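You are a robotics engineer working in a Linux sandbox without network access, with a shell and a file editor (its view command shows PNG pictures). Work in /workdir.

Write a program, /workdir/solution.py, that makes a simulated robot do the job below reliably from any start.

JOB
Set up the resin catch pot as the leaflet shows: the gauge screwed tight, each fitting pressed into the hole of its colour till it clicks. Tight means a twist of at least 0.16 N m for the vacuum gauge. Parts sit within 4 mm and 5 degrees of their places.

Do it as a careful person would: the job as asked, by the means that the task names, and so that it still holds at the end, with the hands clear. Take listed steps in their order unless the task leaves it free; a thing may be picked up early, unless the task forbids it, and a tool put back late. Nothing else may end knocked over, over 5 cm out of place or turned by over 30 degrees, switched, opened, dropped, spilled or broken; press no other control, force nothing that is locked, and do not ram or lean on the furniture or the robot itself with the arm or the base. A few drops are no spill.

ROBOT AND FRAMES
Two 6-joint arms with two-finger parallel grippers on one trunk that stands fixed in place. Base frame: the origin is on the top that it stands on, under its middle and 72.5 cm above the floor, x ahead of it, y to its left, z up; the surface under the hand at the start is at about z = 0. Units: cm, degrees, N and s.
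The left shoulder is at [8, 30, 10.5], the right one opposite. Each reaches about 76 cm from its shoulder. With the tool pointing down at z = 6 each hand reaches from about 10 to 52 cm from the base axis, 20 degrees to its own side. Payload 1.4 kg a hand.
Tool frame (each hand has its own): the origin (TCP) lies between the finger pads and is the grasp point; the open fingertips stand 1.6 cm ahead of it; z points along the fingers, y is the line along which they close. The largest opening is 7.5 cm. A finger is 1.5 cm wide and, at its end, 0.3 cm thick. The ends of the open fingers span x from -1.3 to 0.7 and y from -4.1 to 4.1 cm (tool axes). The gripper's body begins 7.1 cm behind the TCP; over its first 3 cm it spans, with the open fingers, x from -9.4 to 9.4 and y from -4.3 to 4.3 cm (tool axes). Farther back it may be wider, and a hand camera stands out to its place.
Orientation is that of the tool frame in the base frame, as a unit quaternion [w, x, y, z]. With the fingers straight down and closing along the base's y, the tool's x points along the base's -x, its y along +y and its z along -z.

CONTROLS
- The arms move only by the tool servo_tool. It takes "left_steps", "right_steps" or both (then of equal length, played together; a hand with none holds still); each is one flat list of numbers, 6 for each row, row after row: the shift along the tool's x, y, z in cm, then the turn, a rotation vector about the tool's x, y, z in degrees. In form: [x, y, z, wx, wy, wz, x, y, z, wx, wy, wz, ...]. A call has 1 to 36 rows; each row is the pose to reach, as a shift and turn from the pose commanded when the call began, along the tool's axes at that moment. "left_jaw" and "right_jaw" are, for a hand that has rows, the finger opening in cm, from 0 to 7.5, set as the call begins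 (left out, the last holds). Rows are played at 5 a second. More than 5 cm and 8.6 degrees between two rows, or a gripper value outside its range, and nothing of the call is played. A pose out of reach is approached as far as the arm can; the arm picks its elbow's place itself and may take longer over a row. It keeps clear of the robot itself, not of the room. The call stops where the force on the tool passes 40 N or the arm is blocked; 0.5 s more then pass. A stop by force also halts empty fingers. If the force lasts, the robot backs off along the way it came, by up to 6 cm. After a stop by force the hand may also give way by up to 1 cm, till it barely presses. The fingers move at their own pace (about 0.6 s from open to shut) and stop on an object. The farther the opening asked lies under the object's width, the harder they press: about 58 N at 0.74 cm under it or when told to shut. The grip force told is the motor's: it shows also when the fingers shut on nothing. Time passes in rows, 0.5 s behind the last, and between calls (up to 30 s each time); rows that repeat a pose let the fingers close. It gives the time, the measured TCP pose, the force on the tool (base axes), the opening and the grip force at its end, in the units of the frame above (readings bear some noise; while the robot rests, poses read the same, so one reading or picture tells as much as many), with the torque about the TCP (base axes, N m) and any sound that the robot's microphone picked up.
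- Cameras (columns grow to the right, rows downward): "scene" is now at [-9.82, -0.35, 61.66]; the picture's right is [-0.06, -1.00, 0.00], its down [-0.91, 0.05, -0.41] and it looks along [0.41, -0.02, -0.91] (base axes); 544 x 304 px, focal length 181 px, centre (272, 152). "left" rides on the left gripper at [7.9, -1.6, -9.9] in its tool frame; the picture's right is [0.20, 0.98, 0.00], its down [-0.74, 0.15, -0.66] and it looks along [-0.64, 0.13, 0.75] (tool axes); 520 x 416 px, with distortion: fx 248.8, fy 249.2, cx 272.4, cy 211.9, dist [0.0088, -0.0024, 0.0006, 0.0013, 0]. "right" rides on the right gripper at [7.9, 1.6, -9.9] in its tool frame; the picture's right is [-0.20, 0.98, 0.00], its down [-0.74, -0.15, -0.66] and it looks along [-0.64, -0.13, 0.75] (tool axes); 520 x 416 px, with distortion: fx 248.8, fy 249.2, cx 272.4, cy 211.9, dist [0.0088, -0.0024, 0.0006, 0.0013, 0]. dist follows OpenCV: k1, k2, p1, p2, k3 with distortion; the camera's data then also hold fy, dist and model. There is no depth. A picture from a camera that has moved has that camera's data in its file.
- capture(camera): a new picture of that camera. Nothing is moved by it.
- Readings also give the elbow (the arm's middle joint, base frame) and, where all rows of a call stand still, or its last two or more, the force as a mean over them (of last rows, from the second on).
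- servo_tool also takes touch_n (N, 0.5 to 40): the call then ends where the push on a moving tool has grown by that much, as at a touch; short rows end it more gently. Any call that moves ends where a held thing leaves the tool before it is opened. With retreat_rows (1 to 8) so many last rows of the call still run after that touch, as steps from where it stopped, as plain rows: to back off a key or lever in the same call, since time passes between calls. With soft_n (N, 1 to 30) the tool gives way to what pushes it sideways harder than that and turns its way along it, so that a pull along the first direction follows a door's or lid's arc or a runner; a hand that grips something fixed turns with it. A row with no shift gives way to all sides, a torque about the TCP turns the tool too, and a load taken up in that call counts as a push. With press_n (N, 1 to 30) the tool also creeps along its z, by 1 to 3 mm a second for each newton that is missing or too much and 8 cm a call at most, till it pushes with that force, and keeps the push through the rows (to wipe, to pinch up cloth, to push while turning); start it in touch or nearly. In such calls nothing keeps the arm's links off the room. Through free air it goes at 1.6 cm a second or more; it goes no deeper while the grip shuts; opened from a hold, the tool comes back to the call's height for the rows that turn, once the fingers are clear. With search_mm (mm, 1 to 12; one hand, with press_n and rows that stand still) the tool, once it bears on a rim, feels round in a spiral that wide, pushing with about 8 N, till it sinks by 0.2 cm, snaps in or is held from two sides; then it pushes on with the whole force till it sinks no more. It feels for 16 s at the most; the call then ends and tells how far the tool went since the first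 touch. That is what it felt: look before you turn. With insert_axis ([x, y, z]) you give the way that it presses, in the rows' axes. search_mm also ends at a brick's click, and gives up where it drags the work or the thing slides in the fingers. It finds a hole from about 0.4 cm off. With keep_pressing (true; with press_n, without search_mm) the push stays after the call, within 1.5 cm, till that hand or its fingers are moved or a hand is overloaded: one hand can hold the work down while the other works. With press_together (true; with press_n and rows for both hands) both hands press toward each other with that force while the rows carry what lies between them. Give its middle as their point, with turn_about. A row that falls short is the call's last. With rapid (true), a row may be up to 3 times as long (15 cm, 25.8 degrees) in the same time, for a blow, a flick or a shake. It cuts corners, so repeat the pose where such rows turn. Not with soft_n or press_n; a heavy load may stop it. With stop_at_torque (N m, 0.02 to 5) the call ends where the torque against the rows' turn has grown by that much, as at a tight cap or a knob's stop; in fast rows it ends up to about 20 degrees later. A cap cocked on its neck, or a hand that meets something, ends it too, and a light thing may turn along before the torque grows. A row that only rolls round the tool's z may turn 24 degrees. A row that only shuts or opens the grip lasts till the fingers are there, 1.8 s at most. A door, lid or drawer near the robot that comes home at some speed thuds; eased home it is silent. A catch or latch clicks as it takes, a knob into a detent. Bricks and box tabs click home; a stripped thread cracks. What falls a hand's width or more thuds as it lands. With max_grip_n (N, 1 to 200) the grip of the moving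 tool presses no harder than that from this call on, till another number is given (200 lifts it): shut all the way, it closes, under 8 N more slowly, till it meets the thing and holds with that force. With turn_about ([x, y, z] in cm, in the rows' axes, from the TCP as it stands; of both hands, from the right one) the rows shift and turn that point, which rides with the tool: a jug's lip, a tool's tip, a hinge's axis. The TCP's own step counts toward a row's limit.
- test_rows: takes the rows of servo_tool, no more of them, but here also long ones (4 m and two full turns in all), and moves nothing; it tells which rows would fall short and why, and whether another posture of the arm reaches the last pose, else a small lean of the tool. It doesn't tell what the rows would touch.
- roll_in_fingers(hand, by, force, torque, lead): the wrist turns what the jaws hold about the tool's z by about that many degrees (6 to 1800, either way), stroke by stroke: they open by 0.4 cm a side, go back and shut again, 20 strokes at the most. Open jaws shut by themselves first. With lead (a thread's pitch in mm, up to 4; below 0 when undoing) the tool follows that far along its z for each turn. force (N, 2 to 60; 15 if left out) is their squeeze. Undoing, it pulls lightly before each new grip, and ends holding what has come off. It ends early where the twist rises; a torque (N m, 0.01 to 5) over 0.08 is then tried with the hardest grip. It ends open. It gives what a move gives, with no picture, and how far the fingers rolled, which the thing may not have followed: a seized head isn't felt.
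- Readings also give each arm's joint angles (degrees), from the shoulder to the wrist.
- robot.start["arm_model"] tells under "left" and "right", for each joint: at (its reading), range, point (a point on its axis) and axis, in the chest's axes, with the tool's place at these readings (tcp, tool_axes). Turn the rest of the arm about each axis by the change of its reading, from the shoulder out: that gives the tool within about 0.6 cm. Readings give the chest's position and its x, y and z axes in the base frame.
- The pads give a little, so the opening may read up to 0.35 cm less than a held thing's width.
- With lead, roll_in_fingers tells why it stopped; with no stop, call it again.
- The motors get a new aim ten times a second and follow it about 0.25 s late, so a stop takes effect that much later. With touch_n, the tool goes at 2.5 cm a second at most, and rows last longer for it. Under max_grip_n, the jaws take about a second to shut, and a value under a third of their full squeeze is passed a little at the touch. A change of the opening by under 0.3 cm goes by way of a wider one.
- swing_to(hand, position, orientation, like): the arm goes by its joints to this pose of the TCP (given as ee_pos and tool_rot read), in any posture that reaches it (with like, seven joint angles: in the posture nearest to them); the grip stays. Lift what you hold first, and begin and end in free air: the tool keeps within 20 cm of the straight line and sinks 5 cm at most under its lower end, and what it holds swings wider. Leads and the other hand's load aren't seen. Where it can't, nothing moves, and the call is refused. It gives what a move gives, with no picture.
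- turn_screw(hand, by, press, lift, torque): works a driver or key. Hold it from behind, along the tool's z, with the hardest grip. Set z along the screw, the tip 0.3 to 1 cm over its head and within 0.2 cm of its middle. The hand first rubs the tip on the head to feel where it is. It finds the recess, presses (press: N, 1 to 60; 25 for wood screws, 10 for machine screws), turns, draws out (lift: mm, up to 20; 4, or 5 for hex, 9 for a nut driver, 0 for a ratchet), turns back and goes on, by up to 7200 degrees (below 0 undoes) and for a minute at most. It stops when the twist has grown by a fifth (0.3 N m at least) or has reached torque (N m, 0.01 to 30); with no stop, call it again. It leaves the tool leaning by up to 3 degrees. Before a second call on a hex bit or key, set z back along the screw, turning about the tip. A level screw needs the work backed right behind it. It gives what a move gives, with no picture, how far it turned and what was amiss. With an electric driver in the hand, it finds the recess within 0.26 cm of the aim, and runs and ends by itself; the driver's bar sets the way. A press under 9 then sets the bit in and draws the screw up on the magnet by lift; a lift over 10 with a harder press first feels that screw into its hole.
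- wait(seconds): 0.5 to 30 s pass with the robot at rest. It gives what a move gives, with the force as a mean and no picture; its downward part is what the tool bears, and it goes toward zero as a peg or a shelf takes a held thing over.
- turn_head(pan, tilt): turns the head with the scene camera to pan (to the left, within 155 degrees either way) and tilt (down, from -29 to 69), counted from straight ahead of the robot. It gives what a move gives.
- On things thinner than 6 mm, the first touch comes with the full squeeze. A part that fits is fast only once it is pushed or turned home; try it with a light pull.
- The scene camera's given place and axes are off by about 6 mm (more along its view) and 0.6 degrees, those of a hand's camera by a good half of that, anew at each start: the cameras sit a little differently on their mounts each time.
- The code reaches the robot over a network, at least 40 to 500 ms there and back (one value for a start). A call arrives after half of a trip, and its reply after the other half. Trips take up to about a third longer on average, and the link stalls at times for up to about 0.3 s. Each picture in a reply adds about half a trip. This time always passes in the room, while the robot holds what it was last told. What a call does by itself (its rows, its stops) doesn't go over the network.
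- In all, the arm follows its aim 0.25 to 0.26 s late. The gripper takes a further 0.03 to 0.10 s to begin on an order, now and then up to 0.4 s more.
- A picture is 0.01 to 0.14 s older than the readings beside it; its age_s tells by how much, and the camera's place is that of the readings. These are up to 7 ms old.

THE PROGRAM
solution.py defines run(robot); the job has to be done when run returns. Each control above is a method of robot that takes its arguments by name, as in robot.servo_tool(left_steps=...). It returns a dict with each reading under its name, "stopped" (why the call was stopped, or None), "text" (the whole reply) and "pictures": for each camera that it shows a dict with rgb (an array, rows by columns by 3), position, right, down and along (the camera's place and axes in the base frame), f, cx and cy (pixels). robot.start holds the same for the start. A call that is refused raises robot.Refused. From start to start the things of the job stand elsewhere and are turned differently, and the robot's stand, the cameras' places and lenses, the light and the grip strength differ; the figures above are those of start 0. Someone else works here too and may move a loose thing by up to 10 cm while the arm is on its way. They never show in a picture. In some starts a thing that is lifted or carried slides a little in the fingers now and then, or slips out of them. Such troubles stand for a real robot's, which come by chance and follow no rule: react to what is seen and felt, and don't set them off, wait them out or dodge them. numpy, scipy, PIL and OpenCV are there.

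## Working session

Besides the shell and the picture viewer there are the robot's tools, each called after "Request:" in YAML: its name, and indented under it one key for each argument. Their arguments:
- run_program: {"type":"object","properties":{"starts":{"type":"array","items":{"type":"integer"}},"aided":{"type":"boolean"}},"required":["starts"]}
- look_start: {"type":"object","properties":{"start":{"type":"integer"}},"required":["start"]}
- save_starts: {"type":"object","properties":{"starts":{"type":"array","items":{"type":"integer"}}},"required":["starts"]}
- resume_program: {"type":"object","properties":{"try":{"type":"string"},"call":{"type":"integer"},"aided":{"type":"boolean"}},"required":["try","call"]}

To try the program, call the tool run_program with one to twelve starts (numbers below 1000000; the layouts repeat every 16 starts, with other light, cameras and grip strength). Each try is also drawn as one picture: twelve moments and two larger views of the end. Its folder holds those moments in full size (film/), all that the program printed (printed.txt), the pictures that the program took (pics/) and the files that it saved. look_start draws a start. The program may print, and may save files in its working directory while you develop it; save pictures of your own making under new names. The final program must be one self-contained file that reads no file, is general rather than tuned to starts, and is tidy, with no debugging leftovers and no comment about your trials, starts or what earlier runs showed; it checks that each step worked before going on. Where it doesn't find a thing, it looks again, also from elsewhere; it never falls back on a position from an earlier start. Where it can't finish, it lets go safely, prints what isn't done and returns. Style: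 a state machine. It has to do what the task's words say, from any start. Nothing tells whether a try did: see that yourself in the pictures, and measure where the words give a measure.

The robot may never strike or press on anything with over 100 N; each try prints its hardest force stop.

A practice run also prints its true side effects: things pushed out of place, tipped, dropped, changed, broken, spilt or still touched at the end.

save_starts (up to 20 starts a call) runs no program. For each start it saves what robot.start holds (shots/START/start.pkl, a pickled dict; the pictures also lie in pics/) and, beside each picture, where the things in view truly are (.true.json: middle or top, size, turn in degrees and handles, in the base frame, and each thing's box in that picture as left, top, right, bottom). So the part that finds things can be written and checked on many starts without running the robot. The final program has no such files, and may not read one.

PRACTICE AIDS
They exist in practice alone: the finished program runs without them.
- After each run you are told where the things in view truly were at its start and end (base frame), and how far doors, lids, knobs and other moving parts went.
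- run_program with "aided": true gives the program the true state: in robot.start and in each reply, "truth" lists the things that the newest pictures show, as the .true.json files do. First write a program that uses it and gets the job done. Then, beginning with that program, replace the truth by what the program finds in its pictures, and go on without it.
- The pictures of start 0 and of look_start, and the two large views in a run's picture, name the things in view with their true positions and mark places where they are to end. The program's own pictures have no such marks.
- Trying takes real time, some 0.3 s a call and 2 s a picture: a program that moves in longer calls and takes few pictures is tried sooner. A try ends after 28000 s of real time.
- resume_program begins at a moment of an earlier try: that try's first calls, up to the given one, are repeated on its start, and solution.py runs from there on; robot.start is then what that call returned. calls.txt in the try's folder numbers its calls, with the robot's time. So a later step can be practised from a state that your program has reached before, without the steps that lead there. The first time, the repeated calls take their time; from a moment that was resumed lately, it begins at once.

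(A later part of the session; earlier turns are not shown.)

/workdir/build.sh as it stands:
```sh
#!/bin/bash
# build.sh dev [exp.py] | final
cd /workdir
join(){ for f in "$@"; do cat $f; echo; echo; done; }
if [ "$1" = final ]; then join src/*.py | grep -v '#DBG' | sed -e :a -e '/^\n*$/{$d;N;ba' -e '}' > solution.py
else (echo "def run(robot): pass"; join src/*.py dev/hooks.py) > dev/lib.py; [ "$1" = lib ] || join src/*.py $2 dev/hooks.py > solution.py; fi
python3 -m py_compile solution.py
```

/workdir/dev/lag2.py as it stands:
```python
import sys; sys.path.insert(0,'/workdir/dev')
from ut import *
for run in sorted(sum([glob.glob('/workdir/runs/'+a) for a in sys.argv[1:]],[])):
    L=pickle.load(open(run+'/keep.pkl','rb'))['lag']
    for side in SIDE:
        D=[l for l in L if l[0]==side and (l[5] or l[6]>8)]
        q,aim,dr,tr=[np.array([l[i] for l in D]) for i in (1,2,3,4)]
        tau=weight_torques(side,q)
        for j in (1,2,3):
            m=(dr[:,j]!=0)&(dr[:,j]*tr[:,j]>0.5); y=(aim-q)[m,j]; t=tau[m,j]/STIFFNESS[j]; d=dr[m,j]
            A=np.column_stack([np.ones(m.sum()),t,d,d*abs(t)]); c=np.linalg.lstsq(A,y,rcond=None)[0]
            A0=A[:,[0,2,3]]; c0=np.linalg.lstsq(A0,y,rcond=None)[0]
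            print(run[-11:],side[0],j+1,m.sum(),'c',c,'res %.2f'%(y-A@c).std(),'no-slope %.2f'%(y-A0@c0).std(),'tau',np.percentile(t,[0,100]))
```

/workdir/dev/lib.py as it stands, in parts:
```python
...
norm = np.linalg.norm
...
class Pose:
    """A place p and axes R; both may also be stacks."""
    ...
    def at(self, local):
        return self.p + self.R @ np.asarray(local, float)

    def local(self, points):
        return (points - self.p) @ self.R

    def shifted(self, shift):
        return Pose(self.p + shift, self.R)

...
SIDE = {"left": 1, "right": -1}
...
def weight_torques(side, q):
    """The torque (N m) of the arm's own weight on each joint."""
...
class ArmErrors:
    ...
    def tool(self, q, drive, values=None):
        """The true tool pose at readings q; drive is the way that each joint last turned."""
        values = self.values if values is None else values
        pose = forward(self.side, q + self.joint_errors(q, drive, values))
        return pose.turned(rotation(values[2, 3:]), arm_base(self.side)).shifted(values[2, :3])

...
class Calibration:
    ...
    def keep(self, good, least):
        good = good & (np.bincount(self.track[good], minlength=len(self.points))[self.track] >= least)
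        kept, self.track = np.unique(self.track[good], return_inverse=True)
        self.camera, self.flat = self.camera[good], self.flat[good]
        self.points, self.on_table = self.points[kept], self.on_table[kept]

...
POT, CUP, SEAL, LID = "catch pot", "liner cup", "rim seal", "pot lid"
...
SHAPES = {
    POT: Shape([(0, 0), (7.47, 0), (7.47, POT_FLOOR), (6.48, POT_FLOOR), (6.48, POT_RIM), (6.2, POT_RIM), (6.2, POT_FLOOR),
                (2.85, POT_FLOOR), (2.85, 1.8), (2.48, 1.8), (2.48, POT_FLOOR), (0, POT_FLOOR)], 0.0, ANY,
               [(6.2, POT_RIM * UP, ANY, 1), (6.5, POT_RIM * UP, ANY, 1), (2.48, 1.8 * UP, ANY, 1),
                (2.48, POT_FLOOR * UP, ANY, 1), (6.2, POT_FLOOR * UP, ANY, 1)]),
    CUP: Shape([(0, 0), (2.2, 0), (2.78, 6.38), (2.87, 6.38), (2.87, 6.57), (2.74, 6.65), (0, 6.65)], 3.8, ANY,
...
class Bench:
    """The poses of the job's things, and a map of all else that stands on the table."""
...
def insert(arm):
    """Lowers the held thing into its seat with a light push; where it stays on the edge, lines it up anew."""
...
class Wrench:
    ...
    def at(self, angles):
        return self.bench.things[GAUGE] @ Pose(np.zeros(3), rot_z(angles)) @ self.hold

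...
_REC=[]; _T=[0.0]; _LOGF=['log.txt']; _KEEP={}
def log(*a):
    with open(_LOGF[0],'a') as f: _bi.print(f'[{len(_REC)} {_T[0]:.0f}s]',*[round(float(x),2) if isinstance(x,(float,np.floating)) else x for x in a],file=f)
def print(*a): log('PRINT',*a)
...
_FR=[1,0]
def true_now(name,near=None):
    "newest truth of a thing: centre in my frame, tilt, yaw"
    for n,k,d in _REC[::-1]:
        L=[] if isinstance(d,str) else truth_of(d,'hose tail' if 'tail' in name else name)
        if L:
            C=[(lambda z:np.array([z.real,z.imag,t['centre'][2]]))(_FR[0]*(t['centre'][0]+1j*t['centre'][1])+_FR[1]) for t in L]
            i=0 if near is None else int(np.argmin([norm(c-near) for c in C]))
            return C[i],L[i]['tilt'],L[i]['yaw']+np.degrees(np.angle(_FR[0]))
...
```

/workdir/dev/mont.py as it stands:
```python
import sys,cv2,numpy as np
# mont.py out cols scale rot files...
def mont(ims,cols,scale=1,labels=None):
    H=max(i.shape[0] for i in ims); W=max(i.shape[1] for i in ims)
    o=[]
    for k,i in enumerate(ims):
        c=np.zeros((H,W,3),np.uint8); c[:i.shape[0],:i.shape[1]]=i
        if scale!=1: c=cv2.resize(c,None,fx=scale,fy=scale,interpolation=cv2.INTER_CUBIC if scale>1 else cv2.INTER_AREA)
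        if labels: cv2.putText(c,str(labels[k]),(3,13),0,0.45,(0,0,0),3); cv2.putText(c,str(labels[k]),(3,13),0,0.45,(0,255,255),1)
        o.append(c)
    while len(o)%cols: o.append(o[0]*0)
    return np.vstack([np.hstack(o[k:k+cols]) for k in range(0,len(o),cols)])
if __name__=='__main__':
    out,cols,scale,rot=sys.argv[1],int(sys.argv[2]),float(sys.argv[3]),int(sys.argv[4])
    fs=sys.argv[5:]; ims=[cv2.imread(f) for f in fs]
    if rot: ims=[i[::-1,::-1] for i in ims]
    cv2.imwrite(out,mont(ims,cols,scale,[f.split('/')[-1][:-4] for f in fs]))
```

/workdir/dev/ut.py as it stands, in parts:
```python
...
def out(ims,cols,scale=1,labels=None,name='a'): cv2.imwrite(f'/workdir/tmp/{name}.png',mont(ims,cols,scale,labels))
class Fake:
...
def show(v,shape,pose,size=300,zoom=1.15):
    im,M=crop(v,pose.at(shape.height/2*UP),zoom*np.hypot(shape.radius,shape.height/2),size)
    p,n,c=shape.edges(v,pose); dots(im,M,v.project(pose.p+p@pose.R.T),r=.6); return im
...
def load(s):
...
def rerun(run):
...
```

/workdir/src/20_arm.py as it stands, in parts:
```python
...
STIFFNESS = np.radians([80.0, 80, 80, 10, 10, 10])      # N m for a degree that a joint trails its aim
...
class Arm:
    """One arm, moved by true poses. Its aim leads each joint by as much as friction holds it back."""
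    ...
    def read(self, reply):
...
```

```bash
cd /workdir && cat > dev/sp.sh <<'E'
#!/bin/bash
# sp.sh RUN_start first last [exclude] [width]: log lines of a span of calls
awk -F'[[ ]' -v a=$2 -v b=$3 '$2>=a && $2<=b' /workdir/runs/$1/log.txt | grep -vE "${4:-route|STATE}" | sed -e 's/  */ /g' -e 's/\[ /[/g' -e 's/ \]/]/g' -e 's/hose tail/t/;s/vacuum //;s/bleed //;s/liner //;s/rim //;s/pot lid/lid/;s/catch //' -e 's/^\[\([0-9]*\) [0-9]*s\]/\1/' -e 's/\b0\./\./g' | cut -c1-${5:-160}
E
chmod +x dev/sp.sh; dev/sp.sh 015_start7 112 135; echo; dev/sp.sh 015_start12 143 151; echo; dev/sp.sh 015_start1 155 178
```

```text
112 in hand lid [.28 -.01 .51] [-.03 .83 -.25] [.91] 2.47 | true-mine [.02 .06 .05] tilt 1/1
112 sight pot [. . .] [. . .] [nan] | true-mine [-.13 -.02 .05] tilt 0/0
115 in hand lid [. . -.] [.05 -.02 .02] [.89] 2.47 | true-mine [.01 .07 .01] tilt 1/1
115 sight pot [. . .] [. . .] [nan nan] | true-mine [-.13 -.02 .05] tilt 0/0
115 settle [-.37 .11 -.7 .52 1.13 -.1] [-.26 -2.3 .56 -1.98 .7 -.63]
116 settle [-.28 .06 -.4 .37 .83 -.12] [-.35 .3 .33 -1.98 .76 -.59]
117 settle [-.11 -.03 -.31 .17 .48 -.13] [-.34 .2 .3 .56 .72 -.57]
118 settle [-.05 -.06 -.29 .1 .33 -.14] [-.35 .25 .21 .52 .82 -.57]
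119 settle [-.16 -.01 -.26 .2 .54 -.13] [-.34 .22 .16 -2.12 .82 -.57]
122 in hand lid [-.05 .02 .02] [-.32 -1.07 .06] [.91] 2.47 | true-mine [.01 .12 .11] tilt 2/2
122 sight pot [. . .] [. . .] [nan nan] | true-mine [-.13 -.02 .05] tilt 0/0
122 down lid [.3 -.17 .35] [.4 .3 6.7] | TRUE [.4 -. .49] tilt 2 yaw 0 sup -110
125 in hand lid [-. . .] [-.01 -. .01] [.91] 2.47 | true-mine [-.07 .03 .03] tilt 1/1
125 sight pot [. . .] [. . .] [nan nan] | true-mine [-.13 -.02 .05] tilt 0/0
125 settle [-.35 .17 -.79 .4 1.14 .16] [.26 .27 -1.66 .63 -.77 -.47]
126 settle [.09 -.01 -.3 .02 .25 .16] [.36 .58 -.14 .51 -.76 -.58]
127 settle [-.22 .11 -.34 .28 .86 .09] [.24 .32 -.16 -1.95 -.81 -.66]
128 settle [-.18 .08 -.32 .23 .79 .13] [.29 .23 .06 .69 -.78 -.46]
129 settle [-.16 .06 -.31 .22 .71 .11] [.28 .2 .08 .62 -.74 -.57]
132 in hand lid [-. . .] [. -.05 .01] [.9] 2.47 | true-mine [.01 . .17] tilt 1/1
132 sight pot [. . .] [. . .] [nan nan] | true-mine [-.13 -.02 .05] tilt 0/0
132 down lid [.37 -.14 .4] [-2.7 -1. 4.4] | TRUE [.5 -.1 .59] tilt 1 yaw 0 sup -110
135 in hand lid [. . -.] [-.02 .02 -.02] [.91] 2.47 | true-mine [-.04 .02 .02] tilt 1/1
135 sight pot [. . .] [. . .] [nan nan] | true-mine [-.13 -.02 .05] tilt 0/0
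135 settle [-.43 .16 -.6 .45 1.19 .] [.29 -2.41 -1.92 1. .08 .9]

145 sight lid [-.05 -.11 -.09] [.05 -.05 -.18] [.92] | true-mine [.02 -.03 .12] tilt 0/0
148 sight lid [.11 .03 -.05] [.07 -.1 .22] [.92 .91] | true-mine [-.08 -.06 .17] tilt 0/0
148 settle [1.36 .55 -1.4 1.07 -1.29 1.46] [1.76 2.9 2.63 -3.7 2.36 -1.26]
149 settle [1.53 .54 -1.4 1.05 -1.24 1.57] [2.19 3.72 2.27 -3.35 2.17 -1.49]
150 settle [1.53 .55 -1.4 1.08 -1.23 1.58] [2.18 3.67 2.34 -3.39 2.26 -1.34]
151 settle [1.53 .55 -1.4 1.08 -1.23 1.58] [2.18 3.66 2.35 -3.4 2.26 -1.34]
151 SETBACK the fingers do not get round the lid

156 in hand gauge [-.13 -.02 .37] [-.45 4.33 1.82] [.58] 4.28 | true-mine [-.87 -.58 .33] tilt 3/4
156 sight lid [.13 .03 .01] [-.12 .02 -.05] [.85] | true-mine [-.11 -.04 .08] tilt 0/0
159 in hand gauge [-.05 -. .1] [-.13 .63 .53] [.6] 4.28 | true-mine [-.94 -.69 .04] tilt 8/1
159 sight lid [.03 .01 .21] [.2 -.37 -.03] [.86 .77] | true-mine [-.13 -.05 -.14] tilt 0/0
159 settle [-.2 -.39 -.54 -.68 -.22 .31] [.47 -2.57 .83 -1.99 -1.06 -.56]
160 settle [-.28 -.42 -.69 -.97 .23 .21] [.54 -2.54 .73 -1.68 -1.07 .82]
161 settle [-.04 -.05 -.37 -.21 .12 .08] [.45 -2.26 .06 .4 -.93 .68]
162 settle [-.01 -.09 -.04 .05 .03 .07] [.45 1.27 .22 .13 -1.03 .76]
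165 in hand gauge [.08 .01 -.08] [.08 .2 -.37] [.55] 4.28 | true-mine [-.9 -.63 .41] tilt 9/0
165 sight lid [-. -.03 -.03] [-.07 .13 .05] [.16 .87] | true-mine [-.13 -.01 -.11] tilt 0/0
165 sight lid [-.12 -.15 -.34] [-.12 .36 .05] [.82] | true-mine [-.02 .1 .21] tilt 0/0
165 down gauge [.08 .13 .37] [-1.9 -3.2 2.1] | TRUE [-.81 -.58 .6] tilt 9 yaw 71 sup -175
168 in hand gauge [-.09 -.01 .09] [-.12 -.1 .54] [.59] 4.28 | true-mine [-.93 -.71 .11] tilt 9/1
168 sight lid [.13 .12 .26] [.07 -.24 -.08] [.83 .82] | true-mine [-.14 -.02 -.05] tilt 0/0
168 settle [-.09 -.25 -.56 -.98 .23 .38] [-.58 -2.69 1.29 -.3 1.07 -.51]
169 settle [-.08 -.2 .03 -.48 .02 .26] [-.27 1.16 .23 .1 .42 .9]
170 settle [-.11 -.18 -.37 -.64 .38 .08] [-.26 -2.6 .5 -.19 .47 .84]
171 settle [-.11 -.16 -.38 -.59 .44 .02] [-.31 -2.76 .49 -.22 .48 .72]
172 settle [-.12 -.16 -.4 -.6 .45 .02] [-.31 -2.76 .5 -.23 .48 .82]
175 in hand gauge [.08 . -.09] [.15 .06 -.66] [.56] 4.28 | true-mine [-.79 -.66 .43] tilt 9/1
175 sight lid [-.08 -.05 -.26] [-.49 .86 .36] [.48 .74] | true-mine [-.08 .02 .21] tilt 0/1
175 down gauge [.11 .08 .35] [-2. -4. 3.5] | TRUE [-.61 -.58 .6] tilt 9 yaw 71 sup -175
178 in hand gauge [-.08 -.01 .08] [-.11 -.06 .47] [.6] 4.28 | true-mine [-.95 -.62 .15] tilt 10/2
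178 sight lid [.08 .02 .25] [.35 -.74 -.37] [.81 .82] | true-mine [-.14 . -.04] tilt 0/0
178 settle [-.45 -.39 -.94 -1.4 1.17 .14] [-.46 -2.4 .91 .22 1.24 -.76]
```

```bash
cd /workdir && ./build.sh lib && cat > dev/lag3.py <<'E'
import sys; sys.path.insert(0,'/workdir/dev')
from ut import *
run=glob.glob('/workdir/runs/'+sys.argv[1])[0]; a,b=int(sys.argv[2]),int(sys.argv[3])
np.set_printoptions(precision=1)
for l in pickle.load(open(run+'/keep.pkl','rb'))['lag']:
    if a<=l[10]<=b: print(l[10],l[0][0],l[1].round().astype(int),'lag',l[2]-l[1],'dir',''.join('0+-'[int(d)] for d in l[3]),'err',l[1]-l[8],'F' if l[5] else '-',l[6],l[9])
E
python3 dev/lag3.py 015_start12 88 97 | sed -e 's/  */ /g';  python3 dev/lag3.py 015_start12 143 160 | sed -e 's/  */ /g'; python3 dev/lag2.py '015*' | awk '{print $2,$3,$0}' | sort -s -k2,2 | cut -c5- | sed -e 's/  */ /g' -e 's/no-slope.*//' -e 's/.*start//' | grep -E ' [lr] 2 '
```

```text
88 l [-21 7 10 -30 -2 -8] lag [ 0.6 -1.4 0.9 -1.3 -0.9 -0.9] dir 00+-00 err [-0.1 0. 0.1 -0.1 0.2 0.1] F 2 0.0
90 l [-21 7 11 -30 -2 -8] lag [ 0.5 0.8 0.5 -0.7 -0.8 -0.9] dir 000000 err [-0. 0.1 0.4 -0.6 0.1 0.1] F 2 0.0
91 l [-20 6 11 -30 -2 -8] lag [ 0.3 -1.5 -1.8 1.2 -0.6 -0.8] dir 000000 err [ 0.1 -0.2 0.1 -0.1 -0.1 0. ] F 2 0.0
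92 l [-21 7 13 -33 -2 -8] lag [-0.2 0.9 0.9 -1.2 0. -0.8] dir 00+-00 err [-0.2 -0.2 -0.1 0.1 0. 0.1] - 7 0.0
93 l [-20 7 13 -33 -2 -8] lag [ 0.3 1.2 1.3 -0.8 -1.1 -0.6] dir 000000 err [ 0.1 0.1 -0.1 0.1 -0.2 0.1] - 2 2.3
95 l [-21 7 13 -33 -2 -7] lag [ 0.2 -0.4 -0.5 0.1 -0.1 -0.2] dir 000000 err [-0.2 -0.1 -0. -0. 0.2 0.2] - 2 0.0
97 l [-20 7 1 -22 -2 -8] lag [ 0.5 0.7 -1.2 1.4 -0.2 -0.7] dir 00-+00 err [-0. 0.1 -0.4 -0.2 0. -0. ] F 5 0.0
143 r [-48 -21 10 -26 0 0] lag [-0.6 -0.7 -1.4 1.1 -1. -0.9] dir ---+-- err [ 0.3 -0.7 -0.4 -0.8 0.2 0.1] - 23 0.0
144 l [-68 18 3 -36 -9 -23] lag [ 1.2 2.3 0.5 -1.9 2.2 -1.5] dir -++-+- err [-1.5 -1.3 0.3 0.8 -1.3 0.7] - 23 0.0
146 l [-68 20 5 -41 -9 -23] lag [ 1.9 2.1 1.1 -1.6 2.3 -1.5] dir +++-+0 err [-1.4 -1. -0.3 0.6 -1.4 0.8] F 4 0.0
147 l [-68 20 7 -43 -9 -23] lag [ 2. 3.1 2.4 -3.6 2.2 -1.5] dir +++-+- err [-1.6 -1.3 -1.3 2. -1.3 0.7] F 5 0.0
149 l [-68 20 7 -43 -9 -23] lag [ 2.2 3.7 2.3 -3.3 2.2 -1.5] dir +++-+0 err [-1.8 -1.6 -0.8 1.4 -1.3 0.7] F 2 0.0
150 l [-68 20 7 -43 -9 -23] lag [ 2.2 3.7 2.3 -3.4 2.3 -1.3] dir +++-+0 err [-1.8 -1.5 -0.9 1.4 -1.4 0.6] F 2 0.0
151 l [-68 20 7 -43 -9 -23] lag [ 2.2 3.7 2.4 -3.4 2.3 -1.3] dir +++-+0 err [-1.8 -1.5 -0.9 1.4 -1.4 0.6] F 2 0.0
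152 l [-69 20 7 -43 -8 -23] lag [ 1.3 0.8 0.3 -0.9 -0.3 -0. ] dir 000000 err [-1.2 -0.2 0. 0.2 0.3 0.1] - 2 0.0
153 l [-70 19 -7 -27 -9 -23] lag [ 1.3 -0.3 -0.9 0.7 0. -0.6] dir 00-+00 err [-0.9 0.2 0.1 -0.3 -0.5 -0.1] F 6 0.0
155 l [-67 21 1 -35 -12 -38] lag [ 1.9 1.9 1.4 -1.6 0.2 -1.6] dir +++--- err [-0.8 0.2 0. -0.3 -0.4 1. ] - 5 0.0
157 l [-67 21 5 -39 -11 -38] lag [ 2.1 2.2 0.9 -1.3 1.5 -1.5] dir +0+-0- err [-1. -0.1 0.5 -0.6 0. 0.9] F 3 0.0
158 l [-67 23 7 -42 -12 -38] lag [ 2. 1.9 1.3 -1.8 1.6 -1.5] dir +++-0- err [-0.9 0.2 -0.2 0.2 -0.1 0.9] F 3 0.0
160 l [-67 22 7 -42 -11 -38] lag [ 2. -0.9 1. -1.4 1.6 -1.5] dir +00000 err [-0.9 -0. 0.2 -0.2 -0.1 0.8] F 2 0.0
1 l 2 31 c [ 0.14 -0.11 0.5 0.18] res 0.34 
1 r 2 67 c [ 0.18 -0.08 0.57 0.16] res 0.26 
10 l 2 58 c [ 0.02 -0.05 0.58 0.15] res 0.50 
10 r 2 32 c [-0.19 0.09 0.64 0.11] res 0.46 
12 l 2 29 c [-0.32 0.07 0.36 0.18] res 0.43 
12 r 2 20 c [-0.09 -0.07 0.08 0.27] res 0.36 
2 l 2 71 c [-0.3 -0.02 0.26 0.22] res 0.49 
2 r 2 66 c [-0.14 -0.05 0.25 0.21] res 0.31 
4 l 2 10 c [ 0.11 -0.07 0.49 0.16] res 0.13 
4 r 2 10 c [ 0.1 -0.08 0.62 0.14] res 0.11 
6 l 2 25 c [ 0.02 -0.05 0.46 0.15] res 0.16 
6 r 2 15 c [ 0.17 -0.09 0.47 0.16] res 0.14 
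7 l 2 40 c [-0.2 -0.04 0.42 0.16] res 0.37 
7 r 2 19 c [-0.34 0.01 0.37 0.12] res 0.52 
9 l 2 51 c [ 0.1 -0.05 0.57 0.15] res 0.41 
9 r 2 47 c [ 0.03 -0.07 0.35 0.18] res 0.23 
```

```bash
cd /workdir && cat > dev/lag2.py <<'E'
import sys,re; sys.path.insert(0,'/workdir/dev')
from ut import *
from scipy.optimize import least_squares
R=[]
for run in sorted(sum([glob.glob('/workdir/runs/'+a) for a in sys.argv[1:]],[])):
    L=pickle.load(open(run+'/keep.pkl','rb'))['lag']
    st=[int(l[1:].split()[0]) for l in open(run+'/log.txt') if 'was stopped' in l]+[1e9]
    for side in SIDE:
        D=[l for l in L if l[0]==side and l[10]<st[0] and l[9]==0 and (l[5] or l[6]>8 and np.abs(l[4]).max()>10) and l[7]!=LID]
        R.append([np.array([l[i] for l in D]) for i in (1,2,3,4,5)]+[side,run])
for j in range(6):
  for slow in (0,1):
    X=[]
    for g,(q,aim,dr,tr,free,side,run) in enumerate(R):
        t=weight_torques(side,q)[:,j]/STIFFNESS[j]; m=(dr[:,j]*tr[:,j]>0.5)&(free==slow)
        X.append(np.column_stack([t,dr[:,j],(aim-q)[:,j],np.full(len(t),g)])[m])
    t,d,y,g=np.vstack(X).T; A=np.column_stack([np.ones(len(t)),t,d,d*abs(t)])
    c=least_squares(lambda c:A@c-y,np.zeros(4),loss='soft_l1',f_scale=.2).x; r=y-A@c
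    G=[k for k in np.unique(g) if min((d[g==k]>0).sum(),(d[g==k]<0).sum())>=3]; P=[];rr=[]
    for k in G:
        m=g==k; B=np.column_stack([np.ones(m.sum()),A[m,2:]@c[2:]]); p=np.linalg.lstsq(B,r[m],rcond=None)[0]; P.append(p); rr+=list(r[m]-B@p)
    print('J%d'%(j+1),'slow' if slow else 'fast',len(t),c,'res %.2f'%r.std(),'per-arm sd mid,scale',np.std(P,0) if P else '','then %.2f'%np.std(rr) if P else '')
E
python3 dev/lag2.py '015*'
```

```text
J1 fast 305 [0.04 0.   0.39 0.  ] res 0.27 per-arm sd mid,scale [0.08 0.16] then 0.26
J1 slow 18 [ 0.04 -0.    0.36  0.  ] res 0.16 per-arm sd mid,scale  
J2 fast 308 [-0.   -0.05  0.48  0.15] res 0.30 per-arm sd mid,scale [0.06 0.07] then 0.28
J2 slow 145 [-0.05 -0.05  0.33  0.19] res 0.25 per-arm sd mid,scale [0.07 0.05] then 0.23
J3 fast 310 [-0.14 -0.01  0.41  0.15] res 0.46 per-arm sd mid,scale [0.09 0.09] then 0.44
J3 slow 252 [ 0.26 -0.1   1.31 -0.05] res 0.38 per-arm sd mid,scale [0.13 0.08] then 0.34
J4 fast 309 [-0.03  0.    0.99  0.04] res 0.55 per-arm sd mid,scale [0.16 0.18] then 0.47
J4 slow 251 [ 0.14 -0.06  1.26 -0.  ] res 0.37 per-arm sd mid,scale [0.09 0.11] then 0.35
J5 fast 305 [-0.01 -0.02  0.97  0.08] res 0.21 per-arm sd mid,scale [0.05 0.09] then 0.18
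J5 slow 38 [-0.06 -0.79  1.04 -0.75] res 0.15 per-arm sd mid,scale  
J6 fast 315 [-0.03  0.49  0.82  0.  ] res 0.30 per-arm sd mid,scale [0.06 0.16] then 0.26
J6 slow 40 [0.09 0.   1.02 0.  ] res 0.30 per-arm sd mid,scale [0. 0.] then 0.25
```

```bash
cd /workdir && cat > dev/lag4.py <<'E'
import sys,re; sys.path.insert(0,'/workdir/dev')
from ut import *
ims=[np.full((300,400,3),255,np.uint8) for _ in range(6)]
B0=np.array([.38,.4,.45,1.15,.97,.9]);B1=np.array([0,.17,.15,0,0,0])
rng=np.random.default_rng(1)
for run in sorted(sum([glob.glob('/workdir/runs/'+a) for a in sys.argv[1:]],[])):
    L=pickle.load(open(run+'/keep.pkl','rb'))['lag']
    st=[int(l[1:].split()[0]) for l in open(run+'/log.txt') if 'was stopped' in l]+[1e9]
    for side in SIDE:
      col=tuple(int(c) for c in rng.integers(0,220,3))
      for l in L:
        if l[0]==side and l[10]<st[0] and l[5] and l[7]!=LID and l[6]==2:
            t=weight_torques(side,l[1])/STIFFNESS; x=l[2]-(l[1]-l[4])+.05*t; s=np.sign(x); x=abs(x)-B0-B1*abs(t); y=s*l[4]
            for j in range(6): cv2.circle(ims[j],(int(130+100*x[j]),int(260-100*y[j])),2,col,-1)
for im in ims:
    cv2.line(im,(0,260),(130,260),(0,0,0)); cv2.line(im,(130,260),(390,0),(0,0,0))
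    for k in (-1,0,1,2): cv2.line(im,(130+100*k,290),(130+100*k,300),(0,0,0))
out(ims,3,labels=['J%d'%j for j in range(1,7)])
E
python3 dev/lag4.py '015*'
```

```text
(no output)
```

View /workdir/tmp/a.png

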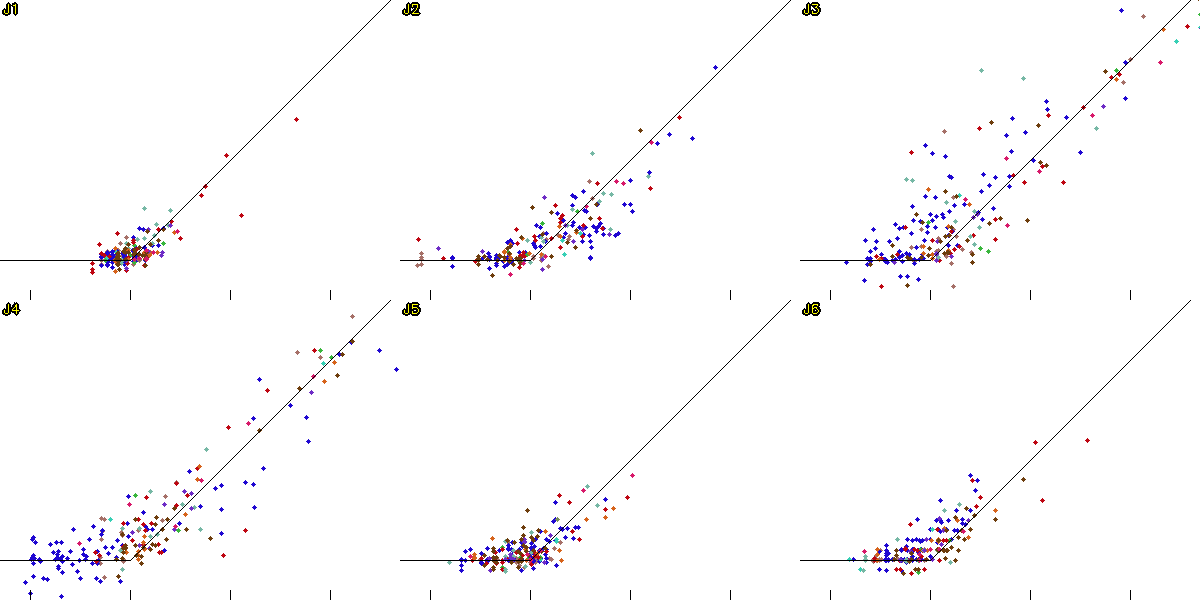

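```bash
cd /workdir && cat > dev/slips.py <<'E'
# true in-hand shifts between calls
import sys,re; sys.path.insert(0,'/workdir/dev')
from ut import *
for run in sorted(sum([glob.glob('/workdir/runs/'+a) for a in sys.argv[1:]],[])):
    start,rec=pickle.load(open(run+'/rec.pkl','rb')); K=pickle.load(open(run+'/keep.pkl','rb')); lib._FR[:]=K['frame']
    B=Bench(); arms={s:Arm(Fake(start),s,B) for s in SIDE}
    for x,v in zip(arms.values(),K['values']): x.errors.values=v
    grips={}; name=None
    for l in open(run+'/log.txt'):
        if 'STATE pick' in l: name=l.split('pick ')[1].strip()
        if '] grip' in l: grips[int(l[1:].split()[0])]=name
    side='left'; held=None
    for i,(n,k,d) in enumerate(rec,1):
        if isinstance(d,str) or 'time_s' not in d: continue
        side='left' if 'left_steps' in k else 'right' if 'right_steps' in k else side
        [x.read(d) for x in arms.values()]; T=arms[side].pose; lib._REC[:]=rec[i-1:i]
        if i+1 in grips: held=grips[i+1]; prev=None; i0=i+1
        if held and i>i0 and (k.get(side+'_jaw',0)>0 or i>i0+6): held=None
        if held:
            t=true_now(held,T.p)
            if t is None: continue
            p=T.local(t[0])
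            if prev is not None and norm(p-prev)>.3: print(run[-7:],i,'+%d'%(i-i0),held[-9:],'tool',p-prev,'down is',-T.R[2],'tilt',pt,t[1],d['stopped'] and 'LEFT')
            prev=p; pt=t[1]
            if d['stopped']: held=None
E
python3 dev/slips.py '015*' | sed -e 's/  */ /g'; dev/sp.sh 015_start1 146 154
```

```text
_start1 313 +5 uum gauge tool [0.13 0.16 0.22] down is [0.74 0.01 0.68] tilt 3 7 None
start12 131 +1 pot lid tool [ 0.22 -0.04 0.28] down is [0.46 0. 0.89] tilt 0 1 None
_start2 305 +1 eed valve tool [0.21 0.03 0.23] down is [0.41 0. 0.91] tilt 3 3 None
_start2 511 +0 hose tail tool [ 0.06 -0.23 0.44] down is [0.43 0. 0.9 ] tilt 0 4 None
_start7 87 +0 rim seal tool [-0.32 0.07 -0.05] down is [0.26 0. 0.97] tilt 0 1 None
148 sight gauge [-.05 .01 -.02] [.02 .04 -.] [.78] | true-mine [.06 .04 .] tilt 0/0
151 sight gauge [.04 -.01 -.04] [.01 .01 .] [.66 .77] | true-mine [.02 .05 .04] tilt 0/0
151 settle [-.08 .11 -.02 .18 .15 .25] [.5 1.21 1.07 -1.08 1.08 .44]
152 grip 4.28 53.0 [-. -.06 .09]
154 in hand gauge [-.02 -.01 .33] [-.16 2.93 .31] [.59] 4.28 | true-mine [-.37 .11 -.02] tilt 1/4
```

```bash
cd /workdir && cat >> dev/ut.py <<'E'
def held_cases(pats):
    "in-hand views with the prior and the true middle/tilt"
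    for run in sorted(sum([glob.glob('/workdir/runs/'+a) for a in pats],[])):
        r=run.split('/')[-1]; arms,V,b=rerun(r); K=pickle.load(open(run+'/keep.pkl','rb'))
        for i,name,p,R in K.get('held',[]):
            v=V[i]; prior=v.tool@Pose(p,R); lib._REC[:]=v.rec[-1:]; t=true_now(name,prior.p)
            if t: yield r,i,name,v,prior,t
E
cat > dev/t1.py <<'E'
import sys; sys.path.insert(0,'/workdir/dev')
from ut import *
ims=[];L=[]
want={'015_start1':(154,156),'015_start9':(246,275,409,456),'015_start2':(146,365)}
for r,i,name,v,prior,t in held_cases(list(want)):
    if any(0<=i-w<2 for w in want[r]):
        pose=prior.shifted(t[0]-prior.at(SHAPES[name].middle)); ims.append(show(v,SHAPES[name],pose,320,1.2)); L.append(f'{r[-2:]} {i}')
out(ims,4,labels=L)
E
python3 dev/t1.py
```

```text
(no output)
```

View /workdir/tmp/a.png

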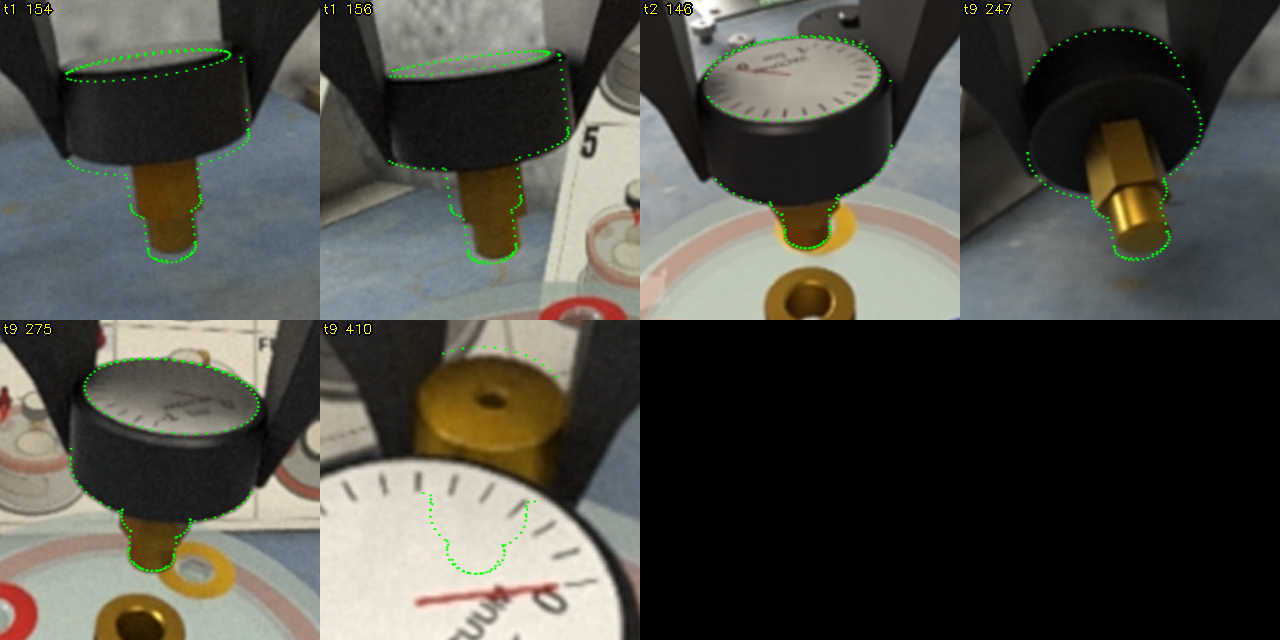

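```bash
cd /workdir && dev/sp.sh 015_start4 50 53 'route|STATE|identify|calib' 120; dev/sp.sh 015_start6 141 152 'route|STATE' 130;  dev/sp.sh 015_start2 398 420 'route|STATE|settle' 130; dev/sp.sh 015_start2 476 481 'route|STATE|settle' 130; dev/sp.sh 015_start2 528 531 'route|STATE|settle' 250; dev/sp.sh 015_start10 218 230 'route|STATE|settle' 130; python3 - <<'E'
import pickle
st,rec=pickle.load(open('/workdir/runs/015_start2/rec.pkl','rb'))
seen=set()
for i,(n,k,d) in enumerate(rec,1):
    if isinstance(d,str): continue
    for t in d.get('truth',[]):
        if t['name']=='cover nut' and tuple(t['centre']) not in seen: seen.add(tuple(t['centre'])); print(i,t['centre'],t['tilt'],d.get('left_ee_pos'))
E
```

```text
52 found pot .76 [36.94 14.96 -.01] | true-mine [.35 .12 .08] tilt 0/0
52 found lid .9 [43.95 -7.83 -.02] | true-mine [.55 .23 .1] tilt 0/0
52 found seal .88 [23.55 -8.46 -.02] | true-mine [.55 .06 .05] tilt 0/0
52 found cup .53 [39.68 -49.33 2.21] | true-mine [-11.42 62.89 .76] tilt 0/84
52 found gauge .74 [48.51 -23.67 .01] | true-mine [.6 .27 -.01] tilt 0/0
52 found valve .74 [17.68 -28.62 -.02] | true-mine [.72 .02 .07] tilt 0/0
52 found red t .85 [29.68 -33.24 -.] | true-mine [.72 .14 .05] tilt 0/0
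52 found blue t .89 [13.41 -23.02 -.01] | true-mine [.69 .02 .06] tilt 0/0
53 moved? {'atch pot': .72, 'lid': .77, 'seal': .93, 'iner cup': .44, 'um gauge': .7, 'ed valve': .76, 'ose tail': .95}
53 SETBACK there is no way to take the cup
145 moved? {'atch pot': .84, 'um gauge': nan, 'ed valve': .89, 'ose tail': .98}
151 identify gauge [20.06 -54. 1.67] [.79 -.35 .5] [.63] [.37 .43 .45]
151 found gauge .63 [18.16 -53.16 .47] | true-mine [28.97 30.14 .73] tilt 0/60
152 moved? {'atch pot': nan, 'um gauge': nan, 'ed valve': .86, 'ose tail': .95}
152 SETBACK there is no way to take the gauge
399 moved? {'atch pot': .94, 'ose tail': nan}
405 identify red t [20.38 -10.24 1.] [.5 .87 -.] [.86 .85 .85] [.56 .86 .86]
405 found red t .86 [19.26 -12.19 1.] | true-mine [.09 .01 .] tilt 90/90
406 moved? {'atch pot': .94, 'ose tail': .87}
406 plan red t left lean -45.0 bite .8 cost 12.14 (array([27., -8., .]), array([., ., 1.]))
409 sight red t [-.08 -.19 -.02] [-.01 .01 -.49] [.87] | true-mine [.15 .21 .03] tilt 90/90
412 sight red t [-.07 -.22 -.01] [-.03 .02 .09] [.75 .85] | true-mine [.23 .42 .04] tilt 90/90
415 grip 1.84 52.2 [.04 -.04 .02]
415 SETBACK the red t is not where it was
418 moved? {'atch pot': .9, 'ose tail': nan}
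480 identify red t [17.87 43.5 .99] [.69 .72 -.] [.78 .87] [.39 .49 .82]
480 found red t .82 [16.32 41.88 .99] | true-mine [-. .01 .01] tilt 90/90
481 moved? {'atch pot': .95, 'ose tail': nan}
481 plan red t left lean 57.5 bite .8 cost 14.25 (array([20., -11., .]), array([., ., 1.]))
528 press 22 [-.03 .36 -.52] [-1.1 1.5 26.8] | TRUE [-.26 .14 .] tilt 12 yaw -13 sup -29
529 press 26 [-.06 .39 -.56] [.4 . 29.7] | TRUE [-.26 .24 .] tilt 12 yaw -13 sup -29
530 REPLY servo_tool None ["left hand out of reach, approached as far as the arm can: row 2 (row 2: the arm would meet the robot's body; short by .5 cm and 1.0 degrees)"]
530 SETBACK the left arm was stopped: out of reach
218 in hand lid [-.01 .05 .06] [.1 -.05 .02] [.9] 2.48 | true-mine [.01 .05 -.06] tilt 1/1
220 in hand lid [.01 . -.01] [-.1 .04 -.08] [.89] 2.48 | true-mine [-.03 -.09 .01] tilt 0/1
220 sight pot [.09 .02 .] [-.01 -. .] [.21] | true-mine [-.06 -.04 .11] tilt 0/0
220 sight pot [.1 .03 .] [-. -. .] [.21] | true-mine [-.08 -.04 .11] tilt 0/0
220 SETBACK the pot is not where it was
224 in hand lid [.26 -.01 .49] [. -.07 -.08] [.9] 2.47 | true-mine [-.04 .18 -.02] tilt 1/1
226 in hand lid [. . .] [.01 .02 .01] [.91] 2.47 | true-mine [-.06 .09 -.32] tilt 1/1
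1 [27.8, 45.0, 1.2] 0 [39.92, 29.25, 11.35]
1 [27.8, 57.0, 1.2] 0 [39.92, 29.25, 11.35]
11 [29.8, 51.0, 1.2] 0 None
487 [30.2, 51.4, 1.1] 66 [19.18, 44.72, 1.83]
488 [30.3, 51.5, 1.1] 66 [19.34, 44.86, 1.88]
```

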